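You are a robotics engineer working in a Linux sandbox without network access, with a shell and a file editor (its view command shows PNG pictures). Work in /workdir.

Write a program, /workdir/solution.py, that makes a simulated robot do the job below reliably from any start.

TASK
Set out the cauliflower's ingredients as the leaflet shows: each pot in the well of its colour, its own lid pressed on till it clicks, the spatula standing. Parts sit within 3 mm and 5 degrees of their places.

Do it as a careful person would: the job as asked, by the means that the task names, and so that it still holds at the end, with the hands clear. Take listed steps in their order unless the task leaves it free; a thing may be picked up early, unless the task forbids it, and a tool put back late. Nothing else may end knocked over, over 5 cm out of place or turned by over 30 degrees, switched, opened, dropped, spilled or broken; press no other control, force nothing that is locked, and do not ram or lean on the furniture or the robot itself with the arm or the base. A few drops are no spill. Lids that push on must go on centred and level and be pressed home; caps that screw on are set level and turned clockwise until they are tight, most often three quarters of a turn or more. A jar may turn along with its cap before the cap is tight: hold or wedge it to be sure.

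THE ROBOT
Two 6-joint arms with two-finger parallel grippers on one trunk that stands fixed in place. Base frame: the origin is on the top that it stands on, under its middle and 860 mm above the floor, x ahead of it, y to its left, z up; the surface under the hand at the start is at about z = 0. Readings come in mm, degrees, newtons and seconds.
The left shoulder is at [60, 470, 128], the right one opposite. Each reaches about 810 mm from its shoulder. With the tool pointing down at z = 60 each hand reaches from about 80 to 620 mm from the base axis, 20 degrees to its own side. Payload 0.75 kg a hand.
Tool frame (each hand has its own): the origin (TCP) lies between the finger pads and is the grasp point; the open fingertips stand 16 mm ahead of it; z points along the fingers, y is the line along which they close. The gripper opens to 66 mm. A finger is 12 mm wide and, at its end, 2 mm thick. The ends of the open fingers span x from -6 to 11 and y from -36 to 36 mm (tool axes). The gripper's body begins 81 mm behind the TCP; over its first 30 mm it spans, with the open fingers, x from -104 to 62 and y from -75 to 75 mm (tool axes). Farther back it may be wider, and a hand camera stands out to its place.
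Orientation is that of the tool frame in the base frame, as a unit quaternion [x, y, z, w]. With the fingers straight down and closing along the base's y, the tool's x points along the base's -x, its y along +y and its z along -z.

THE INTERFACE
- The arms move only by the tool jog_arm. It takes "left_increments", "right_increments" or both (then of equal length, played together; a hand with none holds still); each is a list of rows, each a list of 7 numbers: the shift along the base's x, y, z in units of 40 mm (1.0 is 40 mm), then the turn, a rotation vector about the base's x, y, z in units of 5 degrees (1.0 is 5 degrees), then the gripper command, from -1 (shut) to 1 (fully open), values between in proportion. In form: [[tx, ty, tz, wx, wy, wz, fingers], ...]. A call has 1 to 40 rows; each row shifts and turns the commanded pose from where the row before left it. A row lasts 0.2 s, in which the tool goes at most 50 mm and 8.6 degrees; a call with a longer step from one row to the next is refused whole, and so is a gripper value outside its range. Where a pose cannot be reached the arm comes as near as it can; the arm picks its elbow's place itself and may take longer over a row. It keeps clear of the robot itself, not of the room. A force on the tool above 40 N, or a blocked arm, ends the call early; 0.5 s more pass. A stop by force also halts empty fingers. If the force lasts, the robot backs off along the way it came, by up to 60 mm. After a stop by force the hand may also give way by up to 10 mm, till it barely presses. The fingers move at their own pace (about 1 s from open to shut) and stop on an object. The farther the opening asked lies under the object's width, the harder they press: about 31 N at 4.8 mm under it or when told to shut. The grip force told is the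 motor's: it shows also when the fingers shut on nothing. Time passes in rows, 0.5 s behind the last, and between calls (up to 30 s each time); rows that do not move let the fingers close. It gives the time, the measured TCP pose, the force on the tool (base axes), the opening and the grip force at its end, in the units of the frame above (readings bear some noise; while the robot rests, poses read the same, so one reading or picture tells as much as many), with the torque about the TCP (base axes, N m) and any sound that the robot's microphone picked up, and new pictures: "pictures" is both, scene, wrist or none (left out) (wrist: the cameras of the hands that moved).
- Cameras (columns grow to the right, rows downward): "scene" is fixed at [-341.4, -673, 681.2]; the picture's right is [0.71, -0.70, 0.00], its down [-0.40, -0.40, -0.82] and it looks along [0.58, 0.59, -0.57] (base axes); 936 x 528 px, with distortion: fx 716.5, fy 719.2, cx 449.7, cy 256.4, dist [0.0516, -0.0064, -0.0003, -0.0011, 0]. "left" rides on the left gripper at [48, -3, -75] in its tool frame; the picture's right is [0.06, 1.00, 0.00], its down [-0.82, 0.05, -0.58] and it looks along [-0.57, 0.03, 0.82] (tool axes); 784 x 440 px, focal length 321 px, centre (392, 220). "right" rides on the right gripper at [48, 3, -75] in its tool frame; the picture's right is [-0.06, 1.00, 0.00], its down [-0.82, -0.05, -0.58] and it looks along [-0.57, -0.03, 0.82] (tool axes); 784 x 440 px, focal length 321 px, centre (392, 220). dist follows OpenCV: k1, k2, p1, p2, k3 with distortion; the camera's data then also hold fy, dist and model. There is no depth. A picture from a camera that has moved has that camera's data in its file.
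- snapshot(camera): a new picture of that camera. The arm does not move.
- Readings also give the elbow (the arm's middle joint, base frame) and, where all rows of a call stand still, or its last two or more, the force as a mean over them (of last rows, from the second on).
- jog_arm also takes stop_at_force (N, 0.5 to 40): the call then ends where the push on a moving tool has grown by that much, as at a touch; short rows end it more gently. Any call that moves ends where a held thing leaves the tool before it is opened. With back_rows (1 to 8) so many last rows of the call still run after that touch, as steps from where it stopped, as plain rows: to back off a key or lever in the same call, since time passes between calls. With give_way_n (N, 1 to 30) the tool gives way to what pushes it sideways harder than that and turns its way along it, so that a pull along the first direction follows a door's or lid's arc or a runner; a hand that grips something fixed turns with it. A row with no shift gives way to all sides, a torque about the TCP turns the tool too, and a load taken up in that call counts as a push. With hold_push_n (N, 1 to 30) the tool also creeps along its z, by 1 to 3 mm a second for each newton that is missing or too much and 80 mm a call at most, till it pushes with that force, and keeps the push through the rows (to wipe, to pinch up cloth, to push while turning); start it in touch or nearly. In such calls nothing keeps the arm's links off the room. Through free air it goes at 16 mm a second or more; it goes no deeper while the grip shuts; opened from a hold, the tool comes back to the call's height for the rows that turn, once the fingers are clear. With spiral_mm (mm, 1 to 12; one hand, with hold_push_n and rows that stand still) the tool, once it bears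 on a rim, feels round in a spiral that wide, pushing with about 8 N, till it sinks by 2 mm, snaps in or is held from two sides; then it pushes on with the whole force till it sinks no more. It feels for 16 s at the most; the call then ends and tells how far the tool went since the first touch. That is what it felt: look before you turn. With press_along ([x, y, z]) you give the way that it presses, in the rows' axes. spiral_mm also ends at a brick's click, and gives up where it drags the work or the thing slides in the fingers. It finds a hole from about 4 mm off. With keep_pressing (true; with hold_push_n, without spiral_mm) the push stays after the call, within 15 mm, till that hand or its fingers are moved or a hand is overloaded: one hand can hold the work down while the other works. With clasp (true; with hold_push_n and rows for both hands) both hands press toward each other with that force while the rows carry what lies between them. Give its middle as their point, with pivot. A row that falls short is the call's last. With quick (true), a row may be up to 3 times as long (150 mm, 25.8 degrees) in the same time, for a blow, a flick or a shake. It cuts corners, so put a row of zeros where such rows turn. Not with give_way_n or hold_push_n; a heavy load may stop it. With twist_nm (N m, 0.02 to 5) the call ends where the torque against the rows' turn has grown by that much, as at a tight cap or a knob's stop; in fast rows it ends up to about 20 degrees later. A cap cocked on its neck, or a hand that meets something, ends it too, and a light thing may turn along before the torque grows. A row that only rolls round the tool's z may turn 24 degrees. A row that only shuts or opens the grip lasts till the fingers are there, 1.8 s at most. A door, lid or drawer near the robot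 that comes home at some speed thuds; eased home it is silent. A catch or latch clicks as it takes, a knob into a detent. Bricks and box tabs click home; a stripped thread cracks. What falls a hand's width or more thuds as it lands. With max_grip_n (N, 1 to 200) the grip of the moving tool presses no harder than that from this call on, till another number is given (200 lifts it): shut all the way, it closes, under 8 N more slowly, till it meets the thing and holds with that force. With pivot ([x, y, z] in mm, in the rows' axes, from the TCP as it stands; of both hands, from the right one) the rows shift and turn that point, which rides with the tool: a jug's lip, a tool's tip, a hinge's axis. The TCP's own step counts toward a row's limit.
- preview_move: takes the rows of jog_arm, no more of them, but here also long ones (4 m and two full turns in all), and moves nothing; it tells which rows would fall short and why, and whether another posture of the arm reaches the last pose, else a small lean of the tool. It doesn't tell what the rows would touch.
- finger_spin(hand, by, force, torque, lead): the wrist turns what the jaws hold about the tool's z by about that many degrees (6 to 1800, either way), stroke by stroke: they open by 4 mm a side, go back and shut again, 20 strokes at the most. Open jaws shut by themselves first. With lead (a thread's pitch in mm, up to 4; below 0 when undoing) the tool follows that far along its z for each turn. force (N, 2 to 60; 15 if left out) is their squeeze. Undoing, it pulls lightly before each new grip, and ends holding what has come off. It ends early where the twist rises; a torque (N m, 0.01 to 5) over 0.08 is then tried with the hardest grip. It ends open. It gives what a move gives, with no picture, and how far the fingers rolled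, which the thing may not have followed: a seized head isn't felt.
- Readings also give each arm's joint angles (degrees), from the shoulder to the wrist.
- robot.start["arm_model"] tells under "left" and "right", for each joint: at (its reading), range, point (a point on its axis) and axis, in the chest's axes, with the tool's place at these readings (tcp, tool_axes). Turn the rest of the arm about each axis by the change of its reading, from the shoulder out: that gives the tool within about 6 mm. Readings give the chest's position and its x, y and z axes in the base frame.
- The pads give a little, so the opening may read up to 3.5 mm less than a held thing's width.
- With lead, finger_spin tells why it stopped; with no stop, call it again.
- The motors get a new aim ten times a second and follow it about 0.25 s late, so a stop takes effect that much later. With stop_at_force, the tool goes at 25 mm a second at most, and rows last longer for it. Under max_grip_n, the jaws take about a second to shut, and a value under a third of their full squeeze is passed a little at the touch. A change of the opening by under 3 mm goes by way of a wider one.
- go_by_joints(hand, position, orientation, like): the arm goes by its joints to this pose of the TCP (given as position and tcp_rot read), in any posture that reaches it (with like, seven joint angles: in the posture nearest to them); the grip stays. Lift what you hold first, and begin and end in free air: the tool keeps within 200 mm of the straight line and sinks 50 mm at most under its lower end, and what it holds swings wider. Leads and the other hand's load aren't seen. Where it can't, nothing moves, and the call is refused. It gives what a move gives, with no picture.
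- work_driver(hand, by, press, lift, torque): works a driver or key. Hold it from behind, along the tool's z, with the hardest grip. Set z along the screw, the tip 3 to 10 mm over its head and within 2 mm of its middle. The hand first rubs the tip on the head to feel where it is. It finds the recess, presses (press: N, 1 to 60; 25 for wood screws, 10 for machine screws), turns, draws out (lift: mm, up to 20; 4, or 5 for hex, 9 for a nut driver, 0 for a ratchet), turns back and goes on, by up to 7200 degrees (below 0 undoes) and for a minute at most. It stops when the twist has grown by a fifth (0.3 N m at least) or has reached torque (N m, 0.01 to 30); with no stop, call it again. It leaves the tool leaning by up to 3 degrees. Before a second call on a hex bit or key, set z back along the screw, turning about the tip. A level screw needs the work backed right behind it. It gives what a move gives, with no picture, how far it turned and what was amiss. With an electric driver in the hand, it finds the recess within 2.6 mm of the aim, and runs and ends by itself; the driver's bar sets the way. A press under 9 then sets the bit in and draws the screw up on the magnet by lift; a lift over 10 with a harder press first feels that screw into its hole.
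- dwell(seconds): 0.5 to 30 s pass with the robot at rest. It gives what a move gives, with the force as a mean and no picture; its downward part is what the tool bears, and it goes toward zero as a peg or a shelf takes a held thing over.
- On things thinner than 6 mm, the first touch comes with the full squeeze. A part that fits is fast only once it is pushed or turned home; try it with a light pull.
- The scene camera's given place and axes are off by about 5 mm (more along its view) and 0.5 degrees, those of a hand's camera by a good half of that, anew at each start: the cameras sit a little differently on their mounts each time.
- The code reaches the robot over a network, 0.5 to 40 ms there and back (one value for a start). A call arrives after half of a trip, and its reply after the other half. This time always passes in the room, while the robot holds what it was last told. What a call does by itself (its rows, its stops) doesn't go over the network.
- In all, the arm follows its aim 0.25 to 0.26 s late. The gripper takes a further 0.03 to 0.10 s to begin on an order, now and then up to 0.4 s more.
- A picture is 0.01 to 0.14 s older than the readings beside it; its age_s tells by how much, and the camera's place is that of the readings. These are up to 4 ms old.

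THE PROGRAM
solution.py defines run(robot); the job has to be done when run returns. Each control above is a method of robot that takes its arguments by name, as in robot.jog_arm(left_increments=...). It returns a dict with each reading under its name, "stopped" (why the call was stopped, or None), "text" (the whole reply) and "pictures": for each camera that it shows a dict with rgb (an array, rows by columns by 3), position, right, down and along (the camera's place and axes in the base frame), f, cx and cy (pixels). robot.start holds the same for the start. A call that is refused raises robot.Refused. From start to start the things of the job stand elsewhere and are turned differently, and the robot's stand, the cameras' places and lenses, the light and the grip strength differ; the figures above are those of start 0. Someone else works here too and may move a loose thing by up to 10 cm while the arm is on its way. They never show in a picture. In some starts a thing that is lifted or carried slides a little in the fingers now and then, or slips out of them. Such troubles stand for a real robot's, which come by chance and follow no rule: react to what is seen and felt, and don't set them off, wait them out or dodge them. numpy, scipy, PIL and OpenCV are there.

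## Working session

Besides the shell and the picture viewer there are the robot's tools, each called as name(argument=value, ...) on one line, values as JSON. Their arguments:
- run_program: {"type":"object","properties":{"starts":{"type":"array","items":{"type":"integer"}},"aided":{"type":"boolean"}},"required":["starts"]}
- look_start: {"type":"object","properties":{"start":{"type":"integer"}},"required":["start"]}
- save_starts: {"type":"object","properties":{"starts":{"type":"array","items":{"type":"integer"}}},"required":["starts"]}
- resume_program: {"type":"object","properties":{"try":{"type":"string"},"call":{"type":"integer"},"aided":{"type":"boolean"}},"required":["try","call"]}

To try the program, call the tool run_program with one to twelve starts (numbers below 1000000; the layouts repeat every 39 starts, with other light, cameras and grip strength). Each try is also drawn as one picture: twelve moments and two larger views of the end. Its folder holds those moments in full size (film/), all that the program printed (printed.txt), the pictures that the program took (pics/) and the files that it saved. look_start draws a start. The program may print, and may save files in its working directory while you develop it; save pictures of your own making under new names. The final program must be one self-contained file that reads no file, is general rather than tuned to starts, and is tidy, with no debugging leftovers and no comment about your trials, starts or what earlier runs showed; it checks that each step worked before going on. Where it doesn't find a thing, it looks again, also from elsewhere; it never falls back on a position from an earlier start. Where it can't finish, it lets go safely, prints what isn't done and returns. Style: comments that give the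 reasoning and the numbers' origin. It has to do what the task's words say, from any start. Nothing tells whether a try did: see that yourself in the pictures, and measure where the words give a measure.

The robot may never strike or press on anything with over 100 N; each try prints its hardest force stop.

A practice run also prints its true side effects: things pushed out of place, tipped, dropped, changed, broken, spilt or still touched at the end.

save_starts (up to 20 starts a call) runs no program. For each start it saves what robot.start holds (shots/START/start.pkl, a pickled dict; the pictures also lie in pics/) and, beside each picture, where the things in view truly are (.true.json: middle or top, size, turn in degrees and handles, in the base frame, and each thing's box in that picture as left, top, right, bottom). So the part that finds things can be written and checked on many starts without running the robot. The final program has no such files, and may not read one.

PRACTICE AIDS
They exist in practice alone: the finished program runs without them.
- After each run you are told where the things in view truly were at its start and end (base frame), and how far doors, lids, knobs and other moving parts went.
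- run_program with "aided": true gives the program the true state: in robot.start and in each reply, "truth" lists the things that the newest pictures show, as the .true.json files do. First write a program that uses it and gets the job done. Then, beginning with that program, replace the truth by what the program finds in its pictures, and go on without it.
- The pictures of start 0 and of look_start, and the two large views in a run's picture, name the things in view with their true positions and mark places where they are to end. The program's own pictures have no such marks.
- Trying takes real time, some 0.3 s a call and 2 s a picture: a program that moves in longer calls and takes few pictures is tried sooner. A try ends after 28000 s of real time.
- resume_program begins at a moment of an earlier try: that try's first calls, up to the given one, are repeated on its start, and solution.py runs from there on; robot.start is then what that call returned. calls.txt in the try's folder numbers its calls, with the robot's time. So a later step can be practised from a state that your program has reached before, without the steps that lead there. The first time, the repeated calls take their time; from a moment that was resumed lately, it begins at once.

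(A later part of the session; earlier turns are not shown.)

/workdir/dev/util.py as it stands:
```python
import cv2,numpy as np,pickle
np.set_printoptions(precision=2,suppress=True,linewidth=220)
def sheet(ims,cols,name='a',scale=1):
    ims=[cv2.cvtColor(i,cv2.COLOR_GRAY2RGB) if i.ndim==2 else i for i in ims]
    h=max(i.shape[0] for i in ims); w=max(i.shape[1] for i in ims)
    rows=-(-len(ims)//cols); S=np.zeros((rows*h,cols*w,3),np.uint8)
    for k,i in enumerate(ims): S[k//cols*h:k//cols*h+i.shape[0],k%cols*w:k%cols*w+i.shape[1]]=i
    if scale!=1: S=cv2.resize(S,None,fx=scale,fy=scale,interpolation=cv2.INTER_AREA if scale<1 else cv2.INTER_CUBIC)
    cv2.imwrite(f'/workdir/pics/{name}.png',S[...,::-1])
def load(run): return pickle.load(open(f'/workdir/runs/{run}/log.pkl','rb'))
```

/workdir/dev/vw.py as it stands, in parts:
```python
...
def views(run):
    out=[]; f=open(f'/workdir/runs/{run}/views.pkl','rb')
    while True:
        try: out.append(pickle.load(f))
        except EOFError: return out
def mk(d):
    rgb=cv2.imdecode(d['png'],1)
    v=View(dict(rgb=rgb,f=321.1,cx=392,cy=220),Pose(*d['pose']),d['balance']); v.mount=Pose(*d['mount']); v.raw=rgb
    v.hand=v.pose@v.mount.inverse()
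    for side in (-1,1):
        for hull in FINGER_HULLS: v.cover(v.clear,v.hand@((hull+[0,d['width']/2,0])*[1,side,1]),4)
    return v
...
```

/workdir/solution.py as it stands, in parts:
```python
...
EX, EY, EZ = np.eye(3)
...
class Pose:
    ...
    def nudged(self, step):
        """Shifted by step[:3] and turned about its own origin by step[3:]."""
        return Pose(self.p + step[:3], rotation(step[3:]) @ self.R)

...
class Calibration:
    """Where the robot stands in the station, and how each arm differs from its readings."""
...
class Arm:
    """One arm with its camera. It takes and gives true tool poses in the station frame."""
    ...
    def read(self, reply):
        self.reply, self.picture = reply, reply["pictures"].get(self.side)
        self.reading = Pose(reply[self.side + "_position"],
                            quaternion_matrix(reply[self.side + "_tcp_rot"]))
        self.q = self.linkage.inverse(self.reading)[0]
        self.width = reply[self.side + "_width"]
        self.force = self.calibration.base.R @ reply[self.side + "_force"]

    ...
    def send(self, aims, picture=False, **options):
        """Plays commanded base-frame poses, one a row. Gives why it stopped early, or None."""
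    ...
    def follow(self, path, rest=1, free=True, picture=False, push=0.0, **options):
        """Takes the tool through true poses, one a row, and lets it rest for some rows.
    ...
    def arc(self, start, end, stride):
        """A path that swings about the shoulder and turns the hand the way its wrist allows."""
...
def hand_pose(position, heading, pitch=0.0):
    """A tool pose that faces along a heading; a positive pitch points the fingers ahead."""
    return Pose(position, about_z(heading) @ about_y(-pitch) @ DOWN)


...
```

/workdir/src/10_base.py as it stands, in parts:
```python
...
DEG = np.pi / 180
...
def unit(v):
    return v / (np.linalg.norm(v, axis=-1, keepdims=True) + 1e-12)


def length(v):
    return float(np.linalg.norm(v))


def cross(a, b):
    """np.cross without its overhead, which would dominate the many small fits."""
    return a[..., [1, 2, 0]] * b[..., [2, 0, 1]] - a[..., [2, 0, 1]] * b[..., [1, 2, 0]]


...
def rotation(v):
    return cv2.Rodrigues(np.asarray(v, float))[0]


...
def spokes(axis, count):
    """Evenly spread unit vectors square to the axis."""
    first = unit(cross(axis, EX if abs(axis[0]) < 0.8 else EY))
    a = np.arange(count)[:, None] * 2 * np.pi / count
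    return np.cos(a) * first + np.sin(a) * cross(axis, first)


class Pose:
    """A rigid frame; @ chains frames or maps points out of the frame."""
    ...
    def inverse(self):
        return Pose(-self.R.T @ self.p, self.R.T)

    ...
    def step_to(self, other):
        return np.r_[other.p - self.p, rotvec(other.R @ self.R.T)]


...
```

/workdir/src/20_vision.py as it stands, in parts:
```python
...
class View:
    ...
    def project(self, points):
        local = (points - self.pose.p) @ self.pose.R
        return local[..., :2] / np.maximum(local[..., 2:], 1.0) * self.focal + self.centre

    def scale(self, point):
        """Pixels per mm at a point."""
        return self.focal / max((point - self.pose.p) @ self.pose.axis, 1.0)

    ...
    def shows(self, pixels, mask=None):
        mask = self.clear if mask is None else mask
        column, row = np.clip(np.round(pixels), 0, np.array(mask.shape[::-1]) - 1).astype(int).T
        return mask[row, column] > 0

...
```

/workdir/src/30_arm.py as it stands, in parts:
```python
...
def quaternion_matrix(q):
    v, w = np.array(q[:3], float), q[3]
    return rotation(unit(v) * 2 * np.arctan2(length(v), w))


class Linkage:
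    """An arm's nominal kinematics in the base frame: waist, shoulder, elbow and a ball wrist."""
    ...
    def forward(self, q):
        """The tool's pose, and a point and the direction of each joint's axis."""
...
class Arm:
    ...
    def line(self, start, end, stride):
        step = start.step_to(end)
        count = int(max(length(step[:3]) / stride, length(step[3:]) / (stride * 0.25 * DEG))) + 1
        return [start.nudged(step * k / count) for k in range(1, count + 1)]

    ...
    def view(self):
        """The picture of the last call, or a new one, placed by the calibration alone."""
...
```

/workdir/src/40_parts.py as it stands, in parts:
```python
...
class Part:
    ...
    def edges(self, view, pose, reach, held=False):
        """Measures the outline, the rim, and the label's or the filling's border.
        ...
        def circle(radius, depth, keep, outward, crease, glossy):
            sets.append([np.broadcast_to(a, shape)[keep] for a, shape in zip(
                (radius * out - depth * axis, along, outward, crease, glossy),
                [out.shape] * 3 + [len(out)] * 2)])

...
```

run_program(starts=[2,6], aided=true)

```text
start 2: the program ran to its end; ended at 204 s after 220 calls; force stops 0; side effects: none; picture: runs/008_start2/film.png
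truly, at the start (base frame, mm): orange parmesan pot middle [45.0, 214.0, 20.0], turned 128.0 degrees; yellow butter pot middle [58.0, 299.0, 20.0], turned 119.0 degrees; teal oil pot middle [347.0, 374.0, 32.0], turned 80.0 degrees; purple garlic pot middle [290.0, 233.0, 32.0], turned 10.0 degrees; blue salt pot middle [164.0, 237.0, 32.0], turned 62.0 degrees; red pepper pot middle [376.0, 276.0, 20.0], turned -160.0 degrees; green herbs pot middle [285.0, 309.0, 32.0], turned 134.0 degrees; pink mini spatula middle [305.0, -370.0, 75.0], turned -90.0 degrees; orange parmesan lid middle [229.0, -203.0, 20.0], turned -88.0 degrees; yellow butter lid middle [274.0, -314.0, 20.0], turned -113.0 degrees; teal oil lid middle [81.0, -283.0, 16.0], turned 10.0 degrees; purple garlic lid middle [78.0, -139.0, 13.0], turned -118.0 degrees; blue salt lid middle [385.0, -357.0, 8.0], turned -133.0 degrees; red pepper lid middle [161.0, -367.0, 20.0], turned -154.0 degrees; green herbs lid middle [312.0, -229.0, 20.0], turned -145.0 degrees; ingredient leaflet middle [510.0, 0.0, 133.0], turned -90.0 degrees
truly, at the end (base frame, mm): orange parmesan pot middle [45.0, 214.0, 20.0], turned 128.0 degrees; yellow butter pot middle [58.0, 299.0, 20.0], turned 119.0 degrees; teal oil pot middle [347.0, 374.0, 32.0], turned 80.0 degrees; purple garlic pot middle [290.0, 233.0, 32.0], turned 10.0 degrees; blue salt pot middle [164.0, 237.0, 32.0], turned 62.0 degrees; red pepper pot middle [376.0, 276.0, 20.0], turned -160.0 degrees; green herbs pot middle [285.0, 309.0, 32.0], turned 134.0 degrees; pink mini spatula middle [305.0, -370.0, 75.0], turned -90.0 degrees; orange parmesan lid middle [229.0, -203.0, 20.0], turned -88.0 degrees; yellow butter lid middle [274.0, -314.0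, 20.0], turned -113.0 degrees; teal oil lid middle [81.0, -283.0, 16.0], turned 10.0 degrees; purple garlic lid middle [78.0, -139.0, 13.0], turned -118.0 degrees; blue salt lid middle [385.0, -357.0, 8.0], turned -133.0 degrees; red pepper lid middle [161.0, -367.0, 20.0], turned -154.0 degrees; green herbs lid middle [312.0, -229.0, 20.0], turned -145.0 degrees; steel pot middle [335.0, 635.0, 139.0], turned -90.0 degrees

start 6: the program ran to its end; ended at 206 s after 220 calls; force stops 0; side effects: none; picture: runs/008_start6/film.png
truly, at the start (base frame, mm): orange parmesan pot middle [143.0, 282.0, 20.0], turned -39.0 degrees; yellow butter pot middle [447.0, 326.0, 32.0], turned -10.0 degrees; teal oil pot middle [334.0, 147.0, 32.0], turned 108.0 degrees; purple garlic pot middle [470.0, 36.0, 20.0], turned -146.0 degrees; blue salt pot middle [282.0, 333.0, 32.0], turned 150.0 degrees; red pepper pot middle [269.0, 235.0, 32.0], turned -156.0 degrees; green herbs pot middle [478.0, 105.0, 25.0], turned -90.0 degrees; pink mini spatula middle [405.0, -420.0, 75.0], turned -90.0 degrees; orange parmesan lid middle [179.0, -204.0, 16.0], turned -58.0 degrees; yellow butter lid middle [207.0, -426.0, 20.0], turned 5.0 degrees; teal oil lid middle [473.0, -448.0, 8.0], turned 46.0 degrees; purple garlic lid middle [165.0, -280.0, 8.0], turned -46.0 degrees; blue salt lid middle [401.0, -322.0, 20.0], turned 26.0 degrees; red pepper lid middle [469.0, -283.0, 8.0], turned -51.0 degrees; green herbs lid middle [278.0, -271.0, 20.0], turned 0.0 degrees; walnut prep block middle [320.0, -50.0, 30.0], turned -90.0 degrees
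truly, at the end (base frame, mm): orange parmesan pot middle [143.0, 282.0, 20.0], turned -39.0 degrees; yellow butter pot middle [447.0, 326.0, 32.0], turned -10.0 degrees; teal oil pot middle [334.0, 147.0, 32.0], turned 108.0 degrees; purple garlic pot middle [470.0, 36.0, 20.0], turned -146.0 degrees; blue salt pot middle [282.0, 333.0, 32.0], turned 150.0 degrees; red pepper pot middle [269.0, 235.0, 32.0], turned -156.0 degrees; green herbs pot middle [478.0, 105.0, 25.0], turned -90.0 degrees; pink mini spatula middle [405.0, -420.0, 75.0], turned -90.0 degrees; orange parmesan lid middle [179.0, -204.0, 16.0], turned -58.0 degrees; yellow butter lid middle [207.0, -426.0, 20.0], turned 5.0 degrees; teal oil lid middle [473.0, -448.0, 8.0], turned 46.0 degrees; purple garlic lid middle [165.0, -280.0, 8.0], turned -46.0 degrees; blue salt lid middle [401.0, -322.0, 20.0], turned 26.0 degrees; red pepper lid middle [469.0, -283.0, 8.0], turned -51.0 degrees; green herbs lid middle [278.0, -271.0, 20.0], turned 0.0 degrees; steel pot middle [435.0, 585.0, 139.0], turned -90.0 degrees
```

```bash
cd /workdir && cat > dev/t7.py <<'EOF'
from util import *
ims=[]
for run in ('008_start2','008_start6'):
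  L=load(run)
  for side in ('left','right'):
    for j in range(6):
        im=np.full((240,240,3),255,np.uint8); T=lambda c,q:(int(120+c*55),int(120-q*55))
        cv2.line(im,T(-2,-2),T(2,2),(200,200,200)); cv2.rectangle(im,(0,0),(239,239),(0,0,0))
        R=[(c[j],q[j]) for s,t,c,q,_ in L if s==side and t=='ramp']
        for a,b in zip(R,R[1:]): cv2.line(im,T(*a),T(*b),(0,0,255))
        for s,t,c,q,_ in L:
            if s==side and t!='ramp': cv2.circle(im,T(c[j],q[j]),2,{'step1':(255,0,0),'step4':(0,160,0),'wait':(0,0,0)}[t],-1)
        cv2.putText(im,f'{run[-1]} {side[0]} j{j}',(4,14),0,.45,(0,0,0)); ims.append(im)
sheet(ims,6)
EOF
cd dev && python3 t7.py
```

```text
(no output)
```

View /workdir/pics/a.png

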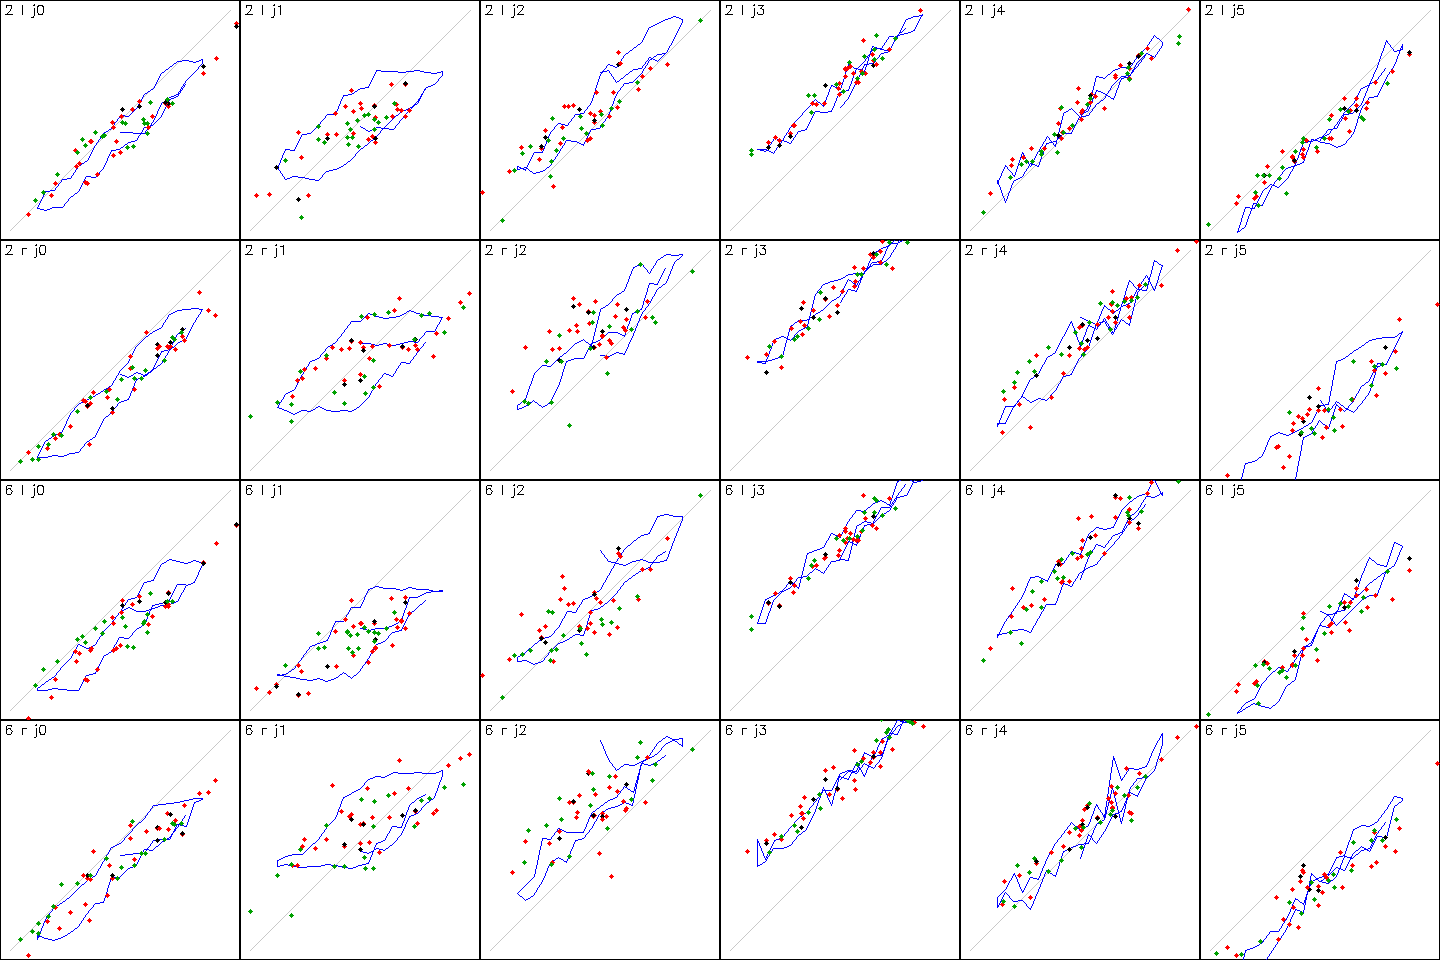

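```bash
cd /workdir && cat > dev/t8.py <<'EOF'
from util import *
for run in ('008_start2','008_start6'):
  L=load(run)
  for side in ('left','right'):
    C=np.array([c for s,t,c,q,_ in L if s==side]); Q=np.array([q for s,t,c,q,_ in L if s==side]); T=np.array([t for s,t,c,q,_ in L if s==side])
    E=(C-Q)[1:]; D=np.diff(Q,axis=0); T=T[1:]
    print(run,side,'wait',np.abs(D[T=='wait']).mean(0))
    for j in (0,1,2,4):
        m=(abs(D[:,j])>.08); o=[k for k in range(6) if k!=j]
        A=np.c_[np.ones(m.sum()),np.sign(D[m,j])]; r0=E[m,j]-A@np.linalg.lstsq(A,E[m,j],rcond=None)[0]
        A=np.c_[A,E[m][:,o]]; x=np.linalg.lstsq(A,E[m,j],rcond=None)[0]
        print('  j',j,'rms plain %.2f coupled %.2f'%(r0.std(),(E[m,j]-A@x).std()),x)
L=load('008_start2')
for s,t,c,q,_ in [l for l in L if l[0]=='right'][8:26]: print('%.2f'%c[0],q)
EOF
cd dev && python3 t8.py
```

```text
008_start2 left wait [0.05 0.03 0.08 0.08 0.11 0.09]
  j 0 rms plain 0.10 coupled 0.08 [ 0.1   0.3  -0.07  0.03 -0.25  0.08  0.13]
  j 1 rms plain 0.28 coupled 0.22 [-0.03  0.48  0.15 -0.13  0.27  0.47  0.48]
  j 2 rms plain 0.21 coupled 0.17 [-0.46  0.3   0.06 -0.03 -0.2  -0.46 -0.14]
  j 4 rms plain 0.18 coupled 0.17 [-0.17  0.05  0.11  0.09 -0.09 -0.01 -0.05]
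008_start2 right wait [0.06 0.06 0.11 0.12 0.17 0.19]
  j 0 rms plain 0.12 coupled 0.08 [-0.17  0.29 -0.03  0.06 -0.4   0.01  0.15]
  j 1 rms plain 0.37 coupled 0.32 [ 0.24  0.54  0.1  -0.21  0.31  0.5   0.2 ]
  j 2 rms plain 0.39 coupled 0.31 [-0.19  0.34  0.07 -0.12  0.59 -0.75  0.12]
  j 4 rms plain 0.27 coupled 0.24 [-0.36  0.07  0.15  0.13 -0.17  0.04 -0.05]
008_start6 left wait [0.05 0.06 0.09 0.03 0.12 0.12]
  j 0 rms plain 0.17 coupled 0.16 [ 0.18  0.33 -0.02  0.04 -0.22 -0.08  0.14]
  j 1 rms plain 0.30 coupled 0.25 [ 1.32  0.33 -0.16 -0.    0.35  0.62  0.39]
  j 2 rms plain 0.32 coupled 0.23 [-0.82  0.44  0.13  0.01 -0.02 -0.99 -0.14]
  j 4 rms plain 0.24 coupled 0.20 [-1.    0.07  0.17  0.25 -0.16 -0.05 -0.14]
008_start6 right wait [0.03 0.05 0.11 0.09 0.15 0.11]
  j 0 rms plain 0.15 coupled 0.09 [-0.21  0.34 -0.04  0.09 -0.42  0.02  0.28]
  j 1 rms plain 0.27 coupled 0.21 [-0.38  0.59  0.16 -0.22 -0.1   0.42 -0.02]
  j 2 rms plain 0.37 coupled 0.27 [-0.4   0.34  0.02 -0.14  0.36 -0.78  0.04]
  j 4 rms plain 0.27 coupled 0.22 [-0.11  0.05  0.15  0.12 -0.19  0.22  0.07]
1.20 [ 0.38  0.53  1.4   2.47  1.55 -0.09]
1.35 [0.67 0.52 1.78 2.46 1.26 0.2 ]
1.50 [0.91 0.77 1.91 2.38 1.72 0.51]
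1.50 [0.91 0.77 1.92 2.38 1.7  0.51]
1.35 [0.93 0.79 1.9  2.45 1.8  0.41]
1.20 [0.92 0.81 1.92 2.57 1.27 0.42]
1.05 [0.89 0.84 1.81 2.24 1.29 0.38]
0.90 [0.82 0.89 1.57 2.09 1.45 0.36]
0.75 [0.6  0.8  1.75 2.04 1.   0.25]
0.60 [0.52 0.77 1.68 1.94 0.48 0.15]
0.45 [0.4  0.76 1.27 1.58 0.75 0.04]
0.30 [ 0.24  0.79  1.17  1.58  0.56 -0.02]
0.15 [-0.04  0.84  1.    1.56  0.63 -0.81]
0.00 [-0.18  0.69  0.92  1.47  0.25 -0.82]
-0.15 [-0.46  0.7   0.25  1.43  0.7  -1.14]
-0.30 [-0.56  0.5   0.38  1.38  0.43 -1.22]
-0.45 [-0.64  0.31  0.3   1.19  0.14 -1.3 ]
-0.60 [-0.72  0.23  0.16  0.6   0.04 -1.37]
```

```bash
cd /workdir && cat > dev/t9.py <<'EOF'
from vw import *
for run,s in (('005_start0',0),('005_start1',1)):
  st=pickle.load(open(f'/workdir/shots/{s}/start.pkl','rb')); lg=load(run)
  for side in ('left','right'):
    L=Linkage(st,side); X=[];Y=[];Z=[];W=[]
    for e in lg:
        if e['tag'] in('fr','cal') and e['side']==side:
            r=e['r']; P=Pose(r[side+'_position'],quaternion_matrix(r[side+'_tcp_rot'])); q=np.array(r[side+'_joint angles'])[[0,1,3,4,5,6]]*DEG
            F=L.forward(q)[0]; X.append(F.step_to(P)/[1,1,1,DEG,DEG,DEG]); Y.append((L.inverse(P)[0]-q)/DEG)
            pic=r.get('pictures',{}).get(side)
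            if pic:
                C=Pose(pic['position'],np.column_stack([pic[k] for k in('right','down','along')])); u,_,v=np.linalg.svd(C.R); C.R=u@v
                Z.append(F.inverse()@C); W.append(P.inverse()@C)
    sd=lambda Z:np.std([Z[0].step_to(z)/[1,1,1,DEG,DEG,DEG] for z in Z],0)
    print(run,side,'fk-pose mean',np.mean(X,0),'sd',np.std(X,0),'dq',np.std(Y,0)); print('   mount by fk',sd(Z),'by pose',sd(W))
print(r[side+'_joint angles'],r[side+'_tcp_rot'],r[side+'_position'],r[side+'_elbow'])
EOF
cd dev && python3 t9.py
```

```text
005_start0 left fk-pose mean [-0.07  0.22 -0.11 -0.03 -0.02  0.06] sd [0.24 0.24 0.27 0.06 0.06 0.06] dq [0.04 0.04 0.08 0.06 0.07 0.07]
   mount by fk [0.22 0.35 0.3  0.04 0.05 0.05] by pose [0.22 0.28 0.16 0.05 0.05 0.04]
005_start0 right fk-pose mean [-0.11  0.28 -0.1   0.03 -0.01 -0.04] sd [0.24 0.23 0.26 0.06 0.06 0.05] dq [0.05 0.04 0.05 0.06 0.06 0.07]
   mount by fk [0.33 0.28 0.23 0.04 0.04 0.04] by pose [0.4  0.26 0.12 0.04 0.05 0.03]
005_start1 left fk-pose mean [ 0.08  0.06  0.04 -0.04 -0.03  0.06] sd [0.23 0.24 0.27 0.07 0.05 0.05] dq [0.04 0.04 0.06 0.07 0.06 0.07]
   mount by fk [0.25 0.19 0.19 0.03 0.05 0.03] by pose [0.2  0.15 0.16 0.04 0.05 0.04]
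005_start1 right fk-pose mean [ 0.06  0.24  0.01  0.05 -0.02 -0.04] sd [0.22 0.22 0.29 0.07 0.05 0.05] dq [0.04 0.05 0.07 0.06 0.08 0.06]
   mount by fk [0.18 0.46 0.28 0.03 0.04 0.03] by pose [0.23 0.33 0.19 0.05 0.04 0.05]
[61.5, 22.7, 0.0, 81.2, 1.7, 81.4, 9.0] [-0.439, 0.897, -0.015, -0.046] [266.6, -77.8, 110.9] [141.0, -320.1, 382.0]
```

```bash
cd /workdir && cat > dev/e3.py <<'EOF'

def run(robot):
    np.set_printoptions(precision=2, suppress=True, linewidth=200)
    cal=Calibration(); arms=[Arm(robot,s,cal) for s in ('left','right')]; f=open('out.txt','w')
    for arm in arms:
        sh=arm.linkage.shoulder
        high = arm.pose + EZ * max(0, 300 - arm.pose.p[2])
        arm.follow(arm.line(arm.pose, high, 34)+arm.arc(high,hand_pose([280,.9*sh[1],330],0),34))
    arm,pose=arms[1],hand_pose([330,-60,170],.9,.3)
    arm.follow(arm.arc(arm.pose,pose,34),rest=0); P0=arm.reading; J=lambda:np.array(arm.reply['right_joint angles'])[[0,1,3,4,5,6]]; j0=J()
    def go(tag,d,rows=1):
        arm.send([arm.aim.nudged(np.array(d,float))]*rows)
        print(tag,P0.step_to(arm.reading)/[1,1,1,DEG,DEG,DEG],J()-j0,file=f)
    for k in range(4): go('zero',[0]*6)
    for k in range(3): go('zero3',[0]*6,3)
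    for k in range(5): go('tiny',[0,0,.01*(-1)**k,0,0,0])
    for k in range(8): go('x.5',[.5,0,0,0,0,0])
    for k in range(8): go('z-1',[0,0,-1,0,0,0],3)
    for k in range(3):
        arm.read(robot.dwell(seconds=1)); print('dwell',P0.step_to(arm.reading)/[1,1,1,DEG,DEG,DEG],J()-j0,file=f)
EOF
cat src/*.py dev/e3.py > solution.py
```

```text
(no output)
```

run_program(starts=[2])

```text
start 2: the program ran to its end; ended at 39 s after 34 calls; force stops 0; side effects: none; picture: runs/009_start2/film.png
truly, at the start (base frame, mm): orange parmesan pot middle [45.0, 214.0, 20.0], turned 128.0 degrees; yellow butter pot middle [58.0, 299.0, 20.0], turned 119.0 degrees; teal oil pot middle [347.0, 374.0, 32.0], turned 80.0 degrees; purple garlic pot middle [290.0, 233.0, 32.0], turned 10.0 degrees; blue salt pot middle [164.0, 237.0, 32.0], turned 62.0 degrees; red pepper pot middle [376.0, 276.0, 20.0], turned -160.0 degrees; green herbs pot middle [285.0, 309.0, 32.0], turned 134.0 degrees; pink mini spatula middle [305.0, -370.0, 75.0], turned -90.0 degrees; orange parmesan lid middle [229.0, -203.0, 20.0], turned -88.0 degrees; yellow butter lid middle [274.0, -314.0, 20.0], turned -113.0 degrees; teal oil lid middle [81.0, -283.0, 16.0], turned 10.0 degrees; purple garlic lid middle [78.0, -139.0, 13.0], turned -118.0 degrees; blue salt lid middle [385.0, -357.0, 8.0], turned -133.0 degrees; red pepper lid middle [161.0, -367.0, 20.0], turned -154.0 degrees; green herbs lid middle [312.0, -229.0, 20.0], turned -145.0 degrees; ingredient leaflet middle [510.0, 0.0, 133.0], turned -90.0 degrees
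truly, at the end (base frame, mm): orange parmesan pot middle [45.0, 214.0, 20.0], turned 128.0 degrees; yellow butter pot middle [58.0, 299.0, 20.0], turned 119.0 degrees; teal oil pot middle [347.0, 374.0, 32.0], turned 80.0 degrees; purple garlic pot middle [290.0, 233.0, 32.0], turned 10.0 degrees; blue salt pot middle [164.0, 237.0, 32.0], turned 62.0 degrees; red pepper pot middle [376.0, 276.0, 20.0], turned -160.0 degrees; green herbs pot middle [285.0, 309.0, 32.0], turned 134.0 degrees; pink mini spatula middle [305.0, -370.0, 75.0], turned -90.0 degrees; orange parmesan lid middle [229.0, -203.0, 20.0], turned -88.0 degrees; yellow butter lid middle [274.0, -314.0, 20.0], turned -113.0 degrees; teal oil lid middle [81.0, -283.0, 16.0], turned 10.0 degrees; purple garlic lid middle [78.0, -139.0, 13.0], turned -118.0 degrees; blue salt lid middle [385.0, -357.0, 8.0], turned -133.0 degrees; red pepper lid middle [161.0, -367.0, 20.0], turned -154.0 degrees; green herbs lid middle [312.0, -229.0, 20.0], turned -145.0 degrees; walnut prep block middle [220.0, 0.0, 30.0], turned -90.0 degrees
```

```bash
cd /workdir && cat runs/009*/out.txt | tr -s ' '
```

```text
zero [ 0.3 0.5 -0.2 0.05 -0.1 -0.01] [ 0. 0.1 -0.1 0. -0.1 0. ]
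zero [ 0.4 0.8 0.1 0.05 -0.1 -0.01] [ 0.1 0.1 -0.1 0. -0.1 0. ]
zero [ 0.5 0.9 0.2 0.2 -0.15 0. ] [ 0.1 0.1 -0.1 0. -0.1 0. ]
zero [ 0.5 1. 0.3 0.2 -0.15 0. ] [ 0.1 0.1 -0.1 0. -0.1 0. ]
zero3 [ 0.6 1.2 0.5 0.21 -0.17 0.05] [ 0.1 0.1 -0.2 0. -0.1 0. ]
zero3 [ 0.2 1.3 0.6 0.21 -0.17 0.05] [ 0.1 0.1 -0.2 0. -0.1 0. ]
zero3 [ 0.3 1.5 0.7 0.21 -0.17 0.05] [ 0.1 0.1 -0.2 0. -0.1 0. ]
tiny [ 0.3 1.6 0.7 0.21 -0.17 0.05] [ 0.1 0.1 -0.3 0. -0.1 -0.1]
tiny [ 0.3 1.6 0.8 0.21 -0.17 0.05] [ 0.1 0.1 -0.3 0. -0.1 -0.1]
tiny [ 0.4 1.7 0.8 0.21 -0.17 0.05] [ 0.1 0.2 -0.3 0. -0.1 -0.1]
tiny [ 0.4 1.8 0.8 0.21 -0.17 0.05] [ 0.1 0.2 -0.3 0. -0.1 -0.1]
tiny [ 0.8 1.8 0.8 0.21 -0.17 0.05] [ 0.1 0.2 -0.3 0. -0.1 -0.1]
x.5 [ 0.8 1.9 0.8 0.21 -0.17 0.05] [ 0.1 0.2 -0.4 0. -0.1 -0.1]
x.5 [ 1. 2.2 0.4 0.14 -0.35 0.28] [ 0.1 0.3 -0.4 0. -0.1 -0.3]
x.5 [ 1. 2.3 0.5 0.14 -0.35 0.28] [ 0.1 0.3 -0.4 0. -0.1 -0.3]
x.5 [ 0.8 2.5 0.5 0.22 -0.3 0.4 ] [ 0.1 0.3 -0.5 0. -0.1 -0.4]
x.5 [ 1.3 3.5 0. 0.22 -0.3 0.4 ] [ 0.1 0.5 -0.7 0.1 -0.1 -0.4]
x.5 [ 1.3 3.5 0.1 0.22 -0.3 0.4 ] [ 0.1 0.5 -0.7 0.1 -0.1 -0.5]
x.5 [ 1.7 4. 0.4 0.22 -0.3 0.4 ] [ 0.1 0.6 -0.9 0.1 0. -0.6]
x.5 [ 1.8 4.1 0.6 0.22 -0.3 0.4 ] [ 0.1 0.6 -1. 0.1 0. -0.6]
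z-1 [ 2.1 4.5 -0.4 0.07 -0.25 0.39] [ 0. 0.8 -1.1 0.1 0. -0.6]
z-1 [ 3.7 4.7 -0.4 0.33 -0.27 0.46] [-0.1 0.9 -1.1 0.1 -0.1 -0.7]
z-1 [ 3.8 4.7 -0.5 0.33 -0.27 0.46] [-0.1 0.9 -1.1 0.1 -0.2 -0.7]
z-1 [ 4.7 5. -0.1 0.53 -0.42 0.46] [-0.2 0.9 -1.1 0.2 -0.5 -0.8]
z-1 [ 5. 5.2 -0.2 0.58 -0.52 0.46] [-0.2 0.9 -1.1 0.2 -0.6 -0.8]
z-1 [ 5.3 5.7 -0.8 0.58 -0.52 0.46] [-0.2 1. -1.1 0.2 -0.7 -0.8]
z-1 [ 5.6 6. -0.9 0.79 -0.68 0.46] [-0.2 1. -1.1 0.2 -0.9 -0.8]
z-1 [ 5.7 6.2 -1. 0.89 -0.63 0.47] [-0.2 1. -1. 0.2 -1. -0.8]
dwell [ 5.7 6.1 -1.4 0.79 -0.68 0.46] [-0.2 1. -1. 0.2 -1. -0.8]
dwell [ 5.7 6.1 -2.1 0.79 -0.68 0.46] [-0.2 1.1 -0.9 0.2 -1. -0.8]
dwell [ 5.7 6. -2.5 0.74 -0.57 0.46] [-0.2 1.1 -0.9 0.2 -1.1 -0.8]
```

```bash
cd /workdir
cat > dev/jumps.py <<'EOF'
from vw import *
def jumps(run,thr=3):
    last={}
    for d in views(run):
        for t in d['truth'] or []:
            c=np.array(t['centre'],float); n=t['name']; w=n.split(); short=w[0]+' '+w[-1]
            if n in last and length(c-last[n][1])>thr and not(d['held'] and d['held'][0]==short) and not last[n][2]:
                print(run,short,'calls',last[n][0],'->',d['call'],last[n][1],c,'yaw',last[n][3],t['yaw'],'tilt',t['tilt'])
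            last[n]=(d['call'],c,bool(d['held'] and d['held'][0]==short),t['yaw'])
if __name__=='__main__':
    for r in sys.argv[1:]: jumps(r)
EOF
cd dev; python3 jumps.py 007_start10 007_start6 007_start9 | cut -c5-130 | tr -s ' ' | head -40
```

```text
Traceback (most recent call last):
  File "/workdir/dev/jumps.py", line 11, in <module>
    for r in sys.argv[1:]: jumps(r)
                           ~~~~~^^^
  File "/workdir/dev/jumps.py", line 9, in jumps
    last[n]=(d['call'],c,bool(d['held'] and d['held'][0]==short),t['yaw'])
                                                                 ~^^^^^^^
KeyError: 'yaw'
```

```bash
cd /workdir/dev && sed -i "s/t\['yaw'\]/t.get('yaw')/g; s/t\['tilt'\]/t.get('tilt')/" jumps.py && python3 jumps.py 007_start10 007_start6 007_start9 | cut -c5-130 | tr -s ' ' | head -40
```

```text
start10 yellow pot calls 163 -> 169 [368. -18. 52.] [370. -14. 81.] yaw -67.0 -53.0 tilt 1
start10 yellow pot calls 169 -> 182 [370. -14. 81.] [368. -17. 52.] yaw -53.0 -53.0 tilt 0
start10 yellow pot calls 188 -> 194 [368. -17. 52.] [370. -17. 72.] yaw -53.0 -39.0 tilt 0
start10 yellow pot calls 194 -> 204 [370. -17. 72.] [367. -17. 54.] yaw -39.0 -40.0 tilt 0
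start10 yellow pot calls 266 -> 270 [368. -17. 52.] [368. 71. 52.] yaw -40.0 -47.0 tilt 0
start10 teal pot calls 266 -> 270 [368. -93. 52.] [359. -4. 52.] yaw -145.0 -152.0 tilt 0
start10 blue pot calls 266 -> 270 [280. 26. 52.] [286. 126. 52.] yaw 61.0 53.0 tilt 0
start10 red pot calls 266 -> 270 [280. -53. 52.] [276. 50. 56.] yaw -54.0 -62.0 tilt 15
start10 yellow lid calls 266 -> 270 [368. -18. 74.] [368. 71. 74.] yaw -20.0 -28.0 tilt 0
start10 teal lid calls 266 -> 270 [368. -93. 74.] [359. -4. 74.] yaw 160.0 152.0 tilt 0
start10 red lid calls 266 -> 270 [280. -53. 74.] [276. 56. 78.] yaw 24.0 21.0 tilt 15
start10 walnut block calls 257 -> 270 [320. -50. 30.] [316. 46. 30.] yaw -90.0 -98.0 tilt 0
start10 red pot calls 270 -> 285 [276. 50. 56.] [275. 48. 52.] yaw -62.0 -66.0 tilt 0
start10 red lid calls 270 -> 285 [276. 56. 78.] [130. 125. 8.] yaw 21.0 -52.0 tilt 180
start10 red pot calls 354 -> 367 [275. 48. 52.] [277. 47. 58.] yaw -66.0 -84.0 tilt 8
start10 red pot calls 367 -> 369 [277. 47. 58.] [277. 47. 52.] yaw -84.0 -79.0 tilt 0
start6 blue pot calls 89 -> 90 [282. 333. 32.] [229. 287. 32.] yaw 150.0 151.0 tilt 0
start6 teal pot calls 138 -> 149 [369. -95. 52.] [369. -95. 56.] yaw 93.0 94.0 tilt 0
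start6 teal pot calls 149 -> 151 [369. -95. 56.] [368. -96. 52.] yaw 94.0 93.0 tilt 0
start6 blue pot calls 207 -> 219 [279. 27. 59.] [281. 23. 52.] yaw 141.0 146.0 tilt 0
start6 blue pot calls 232 -> 236 [281. 23. 52.] [279. 27. 57.] yaw 146.0 148.0 tilt 17
start6 blue pot calls 236 -> 251 [279. 27. 57.] [281. 25. 52.] yaw 148.0 144.0 tilt 0
start9 pink spatula calls 152 -> 153 [ 405. -370. 75.] [ 400. -370. 75.] yaw -90.0 -89.0 tilt 6
start9 yellow pot calls 159 -> 170 [368. 32. 52.] [369. 32. 55.] yaw -153.0 -154.0 tilt 0
start9 yellow pot calls 170 -> 172 [369. 32. 55.] [368. 32. 52.] yaw -154.0 -153.0 tilt 0
```

```bash
cd /workdir
cd dev && cat > t10.py <<'EOF'
from vw import *
ims=[]
for run in ('007_start2','007_start9'):
    for d in views(run):
        if 25<=d['call']<=31:
            v=mk(d); m=np.array([85,-370,85.]); u=v.project(m).astype(int)
            if v.shows(u[None],v.whole)[0] and v.scale(m)>1.3:
                print(run,d['call'],v.pose.p,v.pose.axis)
                im=np.pad(v.raw,((150,150),(150,150),(0,0)))[u[1]+150-135:u[1]+150+135,u[0]+150-80:u[0]+150+80]; ims.append(cv2.resize(im,None,fx=1.7,fy=1.7,interpolation=cv2.INTER_CUBIC))
sheet(ims[:10],5)
EOF
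python3 t10.py
```

```text
007_start2 25 [  15.59 -392.84  252.1 ] [ 0.53  0.19 -0.83]
007_start2 26 [ 110.73 -434.09  254.6 ] [-0.21  0.53 -0.82]
007_start2 27 [  26.85 -324.54  255.52] [ 0.48 -0.37 -0.79]
007_start2 28 [ -96.03 -369.47  153.54] [ 1.   -0.02  0.04]
007_start2 29 [  81.62 -545.6   161.28] [ 0.09  0.99 -0.05]
007_start9 26 [  11.09 -384.02  248.96] [ 0.54  0.13 -0.83]
007_start9 27 [ 106.47 -441.13  258.17] [-0.15  0.55 -0.82]
007_start9 28 [  28.38 -319.41  254.39] [ 0.43 -0.41 -0.8 ]
007_start9 29 [ -99.   -366.98  154.33] [ 1.   -0.01  0.03]
007_start9 30 [  77.51 -535.72  149.31] [-0.    1.   -0.05]
```

View /workdir/pics/a.png

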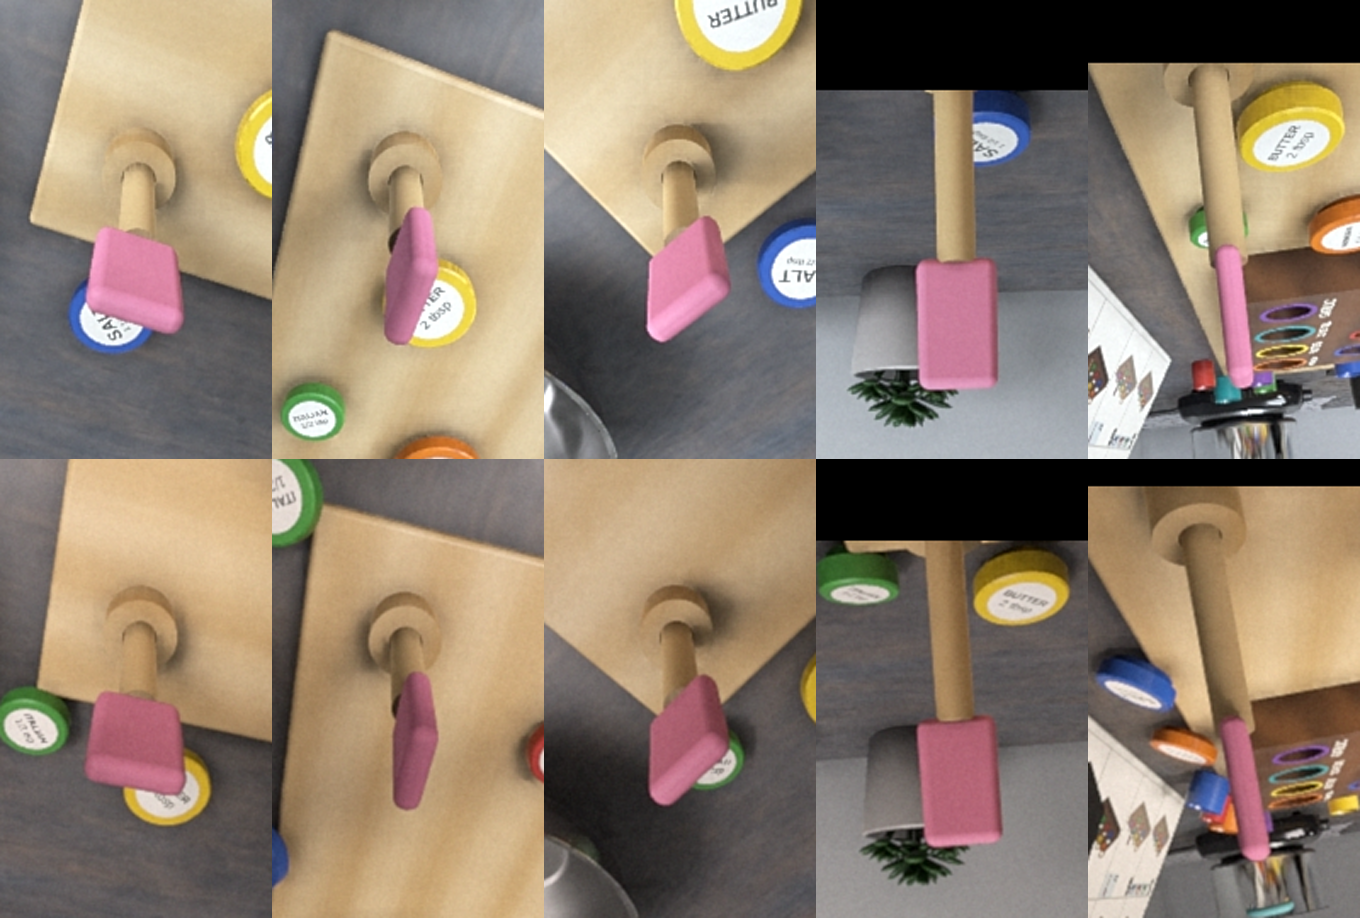

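```bash
cd /workdir/dev && cat > t11.py <<'EOF'
from vw import *
from scipy.optimize import least_squares
import itertools
def sil(view,pose,half,rho):
    C=pose@(np.array(list(itertools.product((-1,1),repeat=3)))*(half-rho)-[0,0,half[2]])
    idx=cv2.convexHull(view.project(C).astype(np.float32),returnPoints=False).ravel(); P=[];T=[];O=[]
    for a,b in zip(C[idx],C[np.roll(idx,-1)]):
        n=max(1,int(length(b-a)/2)); p=a+(np.arange(n)[:,None]+.5)/n*(b-a); o=unit(cross(b-a,a-view.pose.p)); o*=np.sign(o@(a-C.mean(0)))
        P.append(p+rho*o);T.append(np.tile(unit(b-a),(n,1)));O.append(np.tile(o,(n,1)))
    return map(np.vstack,(P,T,O))
for run,cs in (('007_start2',range(25,30)),('007_start9',range(26,31)),('007_start6',range(25,32))):
    V=[mk(d) for d in views(run) if d['call'] in cs]; V=[v for v in V if v.scale(np.array([85,-370,120.]))>1.5 and v.shows(v.project(np.array([[85,-370,120.]])))[0]]
    x=np.r_[85,-370,137.5,0,0,0,3.5,13,20,3]; mkp=lambda x:(Pose(x[:3],rotation(x[3:6])),x[6:9],x[9])
    for reach in (8,5,3,2,2):
        px=[]
        for v in V:
            P,T,O=sil(v,*mkp(x)); p,g,o,q=v.edges(P,T,O,'pink',reach); k=q>.5; px.append(v.project(p[k]+g[k]*(o[k]/np.sum(g[k]**2,1))[:,None]))
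        def res(x):
            pose,half,rho=mkp(x); out=[]
            for v,u in zip(V,px):
                C=pose@(np.array(list(itertools.product((-1,1),repeat=3)))*(half-rho)-[0,0,half[2]])
                H=cv2.convexHull(v.project((C[:,None]+rho*np.vstack([spokes(unit(C.mean(0)-v.pose.p),32)])).reshape(-1,3)).astype(np.float32))
                out+=[cv2.pointPolygonTest(H,tuple(map(float,a)),True) for a in u]
            return np.array(out)
        x=least_squares(res,x,loss='soft_l1',f_scale=.5,diff_step=None,jac=lambda x:np.array([(res(x+h*e)-res(x-h*e))/2/h for e,h in zip(np.eye(10),[.1]*3+[.003]*3+[.1]*4)]).T,max_nfev=8).x
    print(run,len(V),x[:3],x[3:6]/DEG,x[6:],res(x).std())
    for v in V[3:]:
        pose=mkp(x)[0]; side=unit(cross(pose.axis,v.pose.p-pose.p)); z=np.arange(45,85,4)[:,None]
        print('  handle',[np.round(np.median(6+(e:=v.edges(pose.p-z*pose.axis+6*s*side,np.tile(pose.axis,(len(z),1)),np.tile(s*side,(len(z),1)),'pink',3,None,0,1))[2]/np.linalg.norm(e[1],axis=1)),2) for s in(-1,1)])
EOF
python3 t11.py 2>&1 | sed 's/np.float64//g' | tail -12; grep -E "orange lid|heard|stopped" ../runs/007_start9/notes.txt | grep -v "stops so far: 1, the hardest at 42 N'\]" | tail -9 | cut -c1-150
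```

```text
007_start2 5 [  85.73 -369.94  136.21] [ 0.08  1.   -1.93] [ 3.84 13.07 20.75  3.84] 0.8353461956135835
  handle [(6.75), (5.88)]
  handle [(5.92), (6.36)]
007_start9 5 [  84.86 -369.81  137.19] [-0.17  0.22  0.84] [ 3.92 12.83 20.4   2.68] 0.6750041623026415
  handle [(6.17), (6.28)]
  handle [(6.12), (6.01)]
007_start6 5 [  84.75 -369.6   137.36] [-0.15  0.09 -1.04] [ 4.01 13.   20.63  4.01] 0.6184110236869871
  handle [(6.59), (5.73)]
  handle [(6.48), (5.92)]
[257 610s] locate orange lid 0.75 4 [139.17 -92.8 16.15] [ 0.41 -0. 0.91]
[257 610s] plan orange lid right 24.00 [144.11 -92.84 30.34] [-0. 0. -1.] [-189.51 13.82 22.97] [-0.16 0.38 -0.91] [-190. 15. 16.]
[258 617s] hover orange lid 0.83 [0.17 0.03 0.28] [ 0.42 -0. 0.91]
[268 641s] locate orange lid 0.67 1 [-190.51 15.97 7.88] [ 0. -0. 1.]
[268 641s] plan orange lid left 0.00 [-190.51 12.47 22.38] [-0. 0. -1.] [ 50.47 109.53 86.5 ] [-0. 0. -1.] None
[270 651s] hover orange lid 0.27 [ 0.25 0.44 -0.95] [0. 0. 1.]
[270 651s] TROUBLE the orange lid is no longer where it was
[273 656s] locate orange lid 0 1 None
[291 720s] TROUBLE the orange lid is not to be found
```

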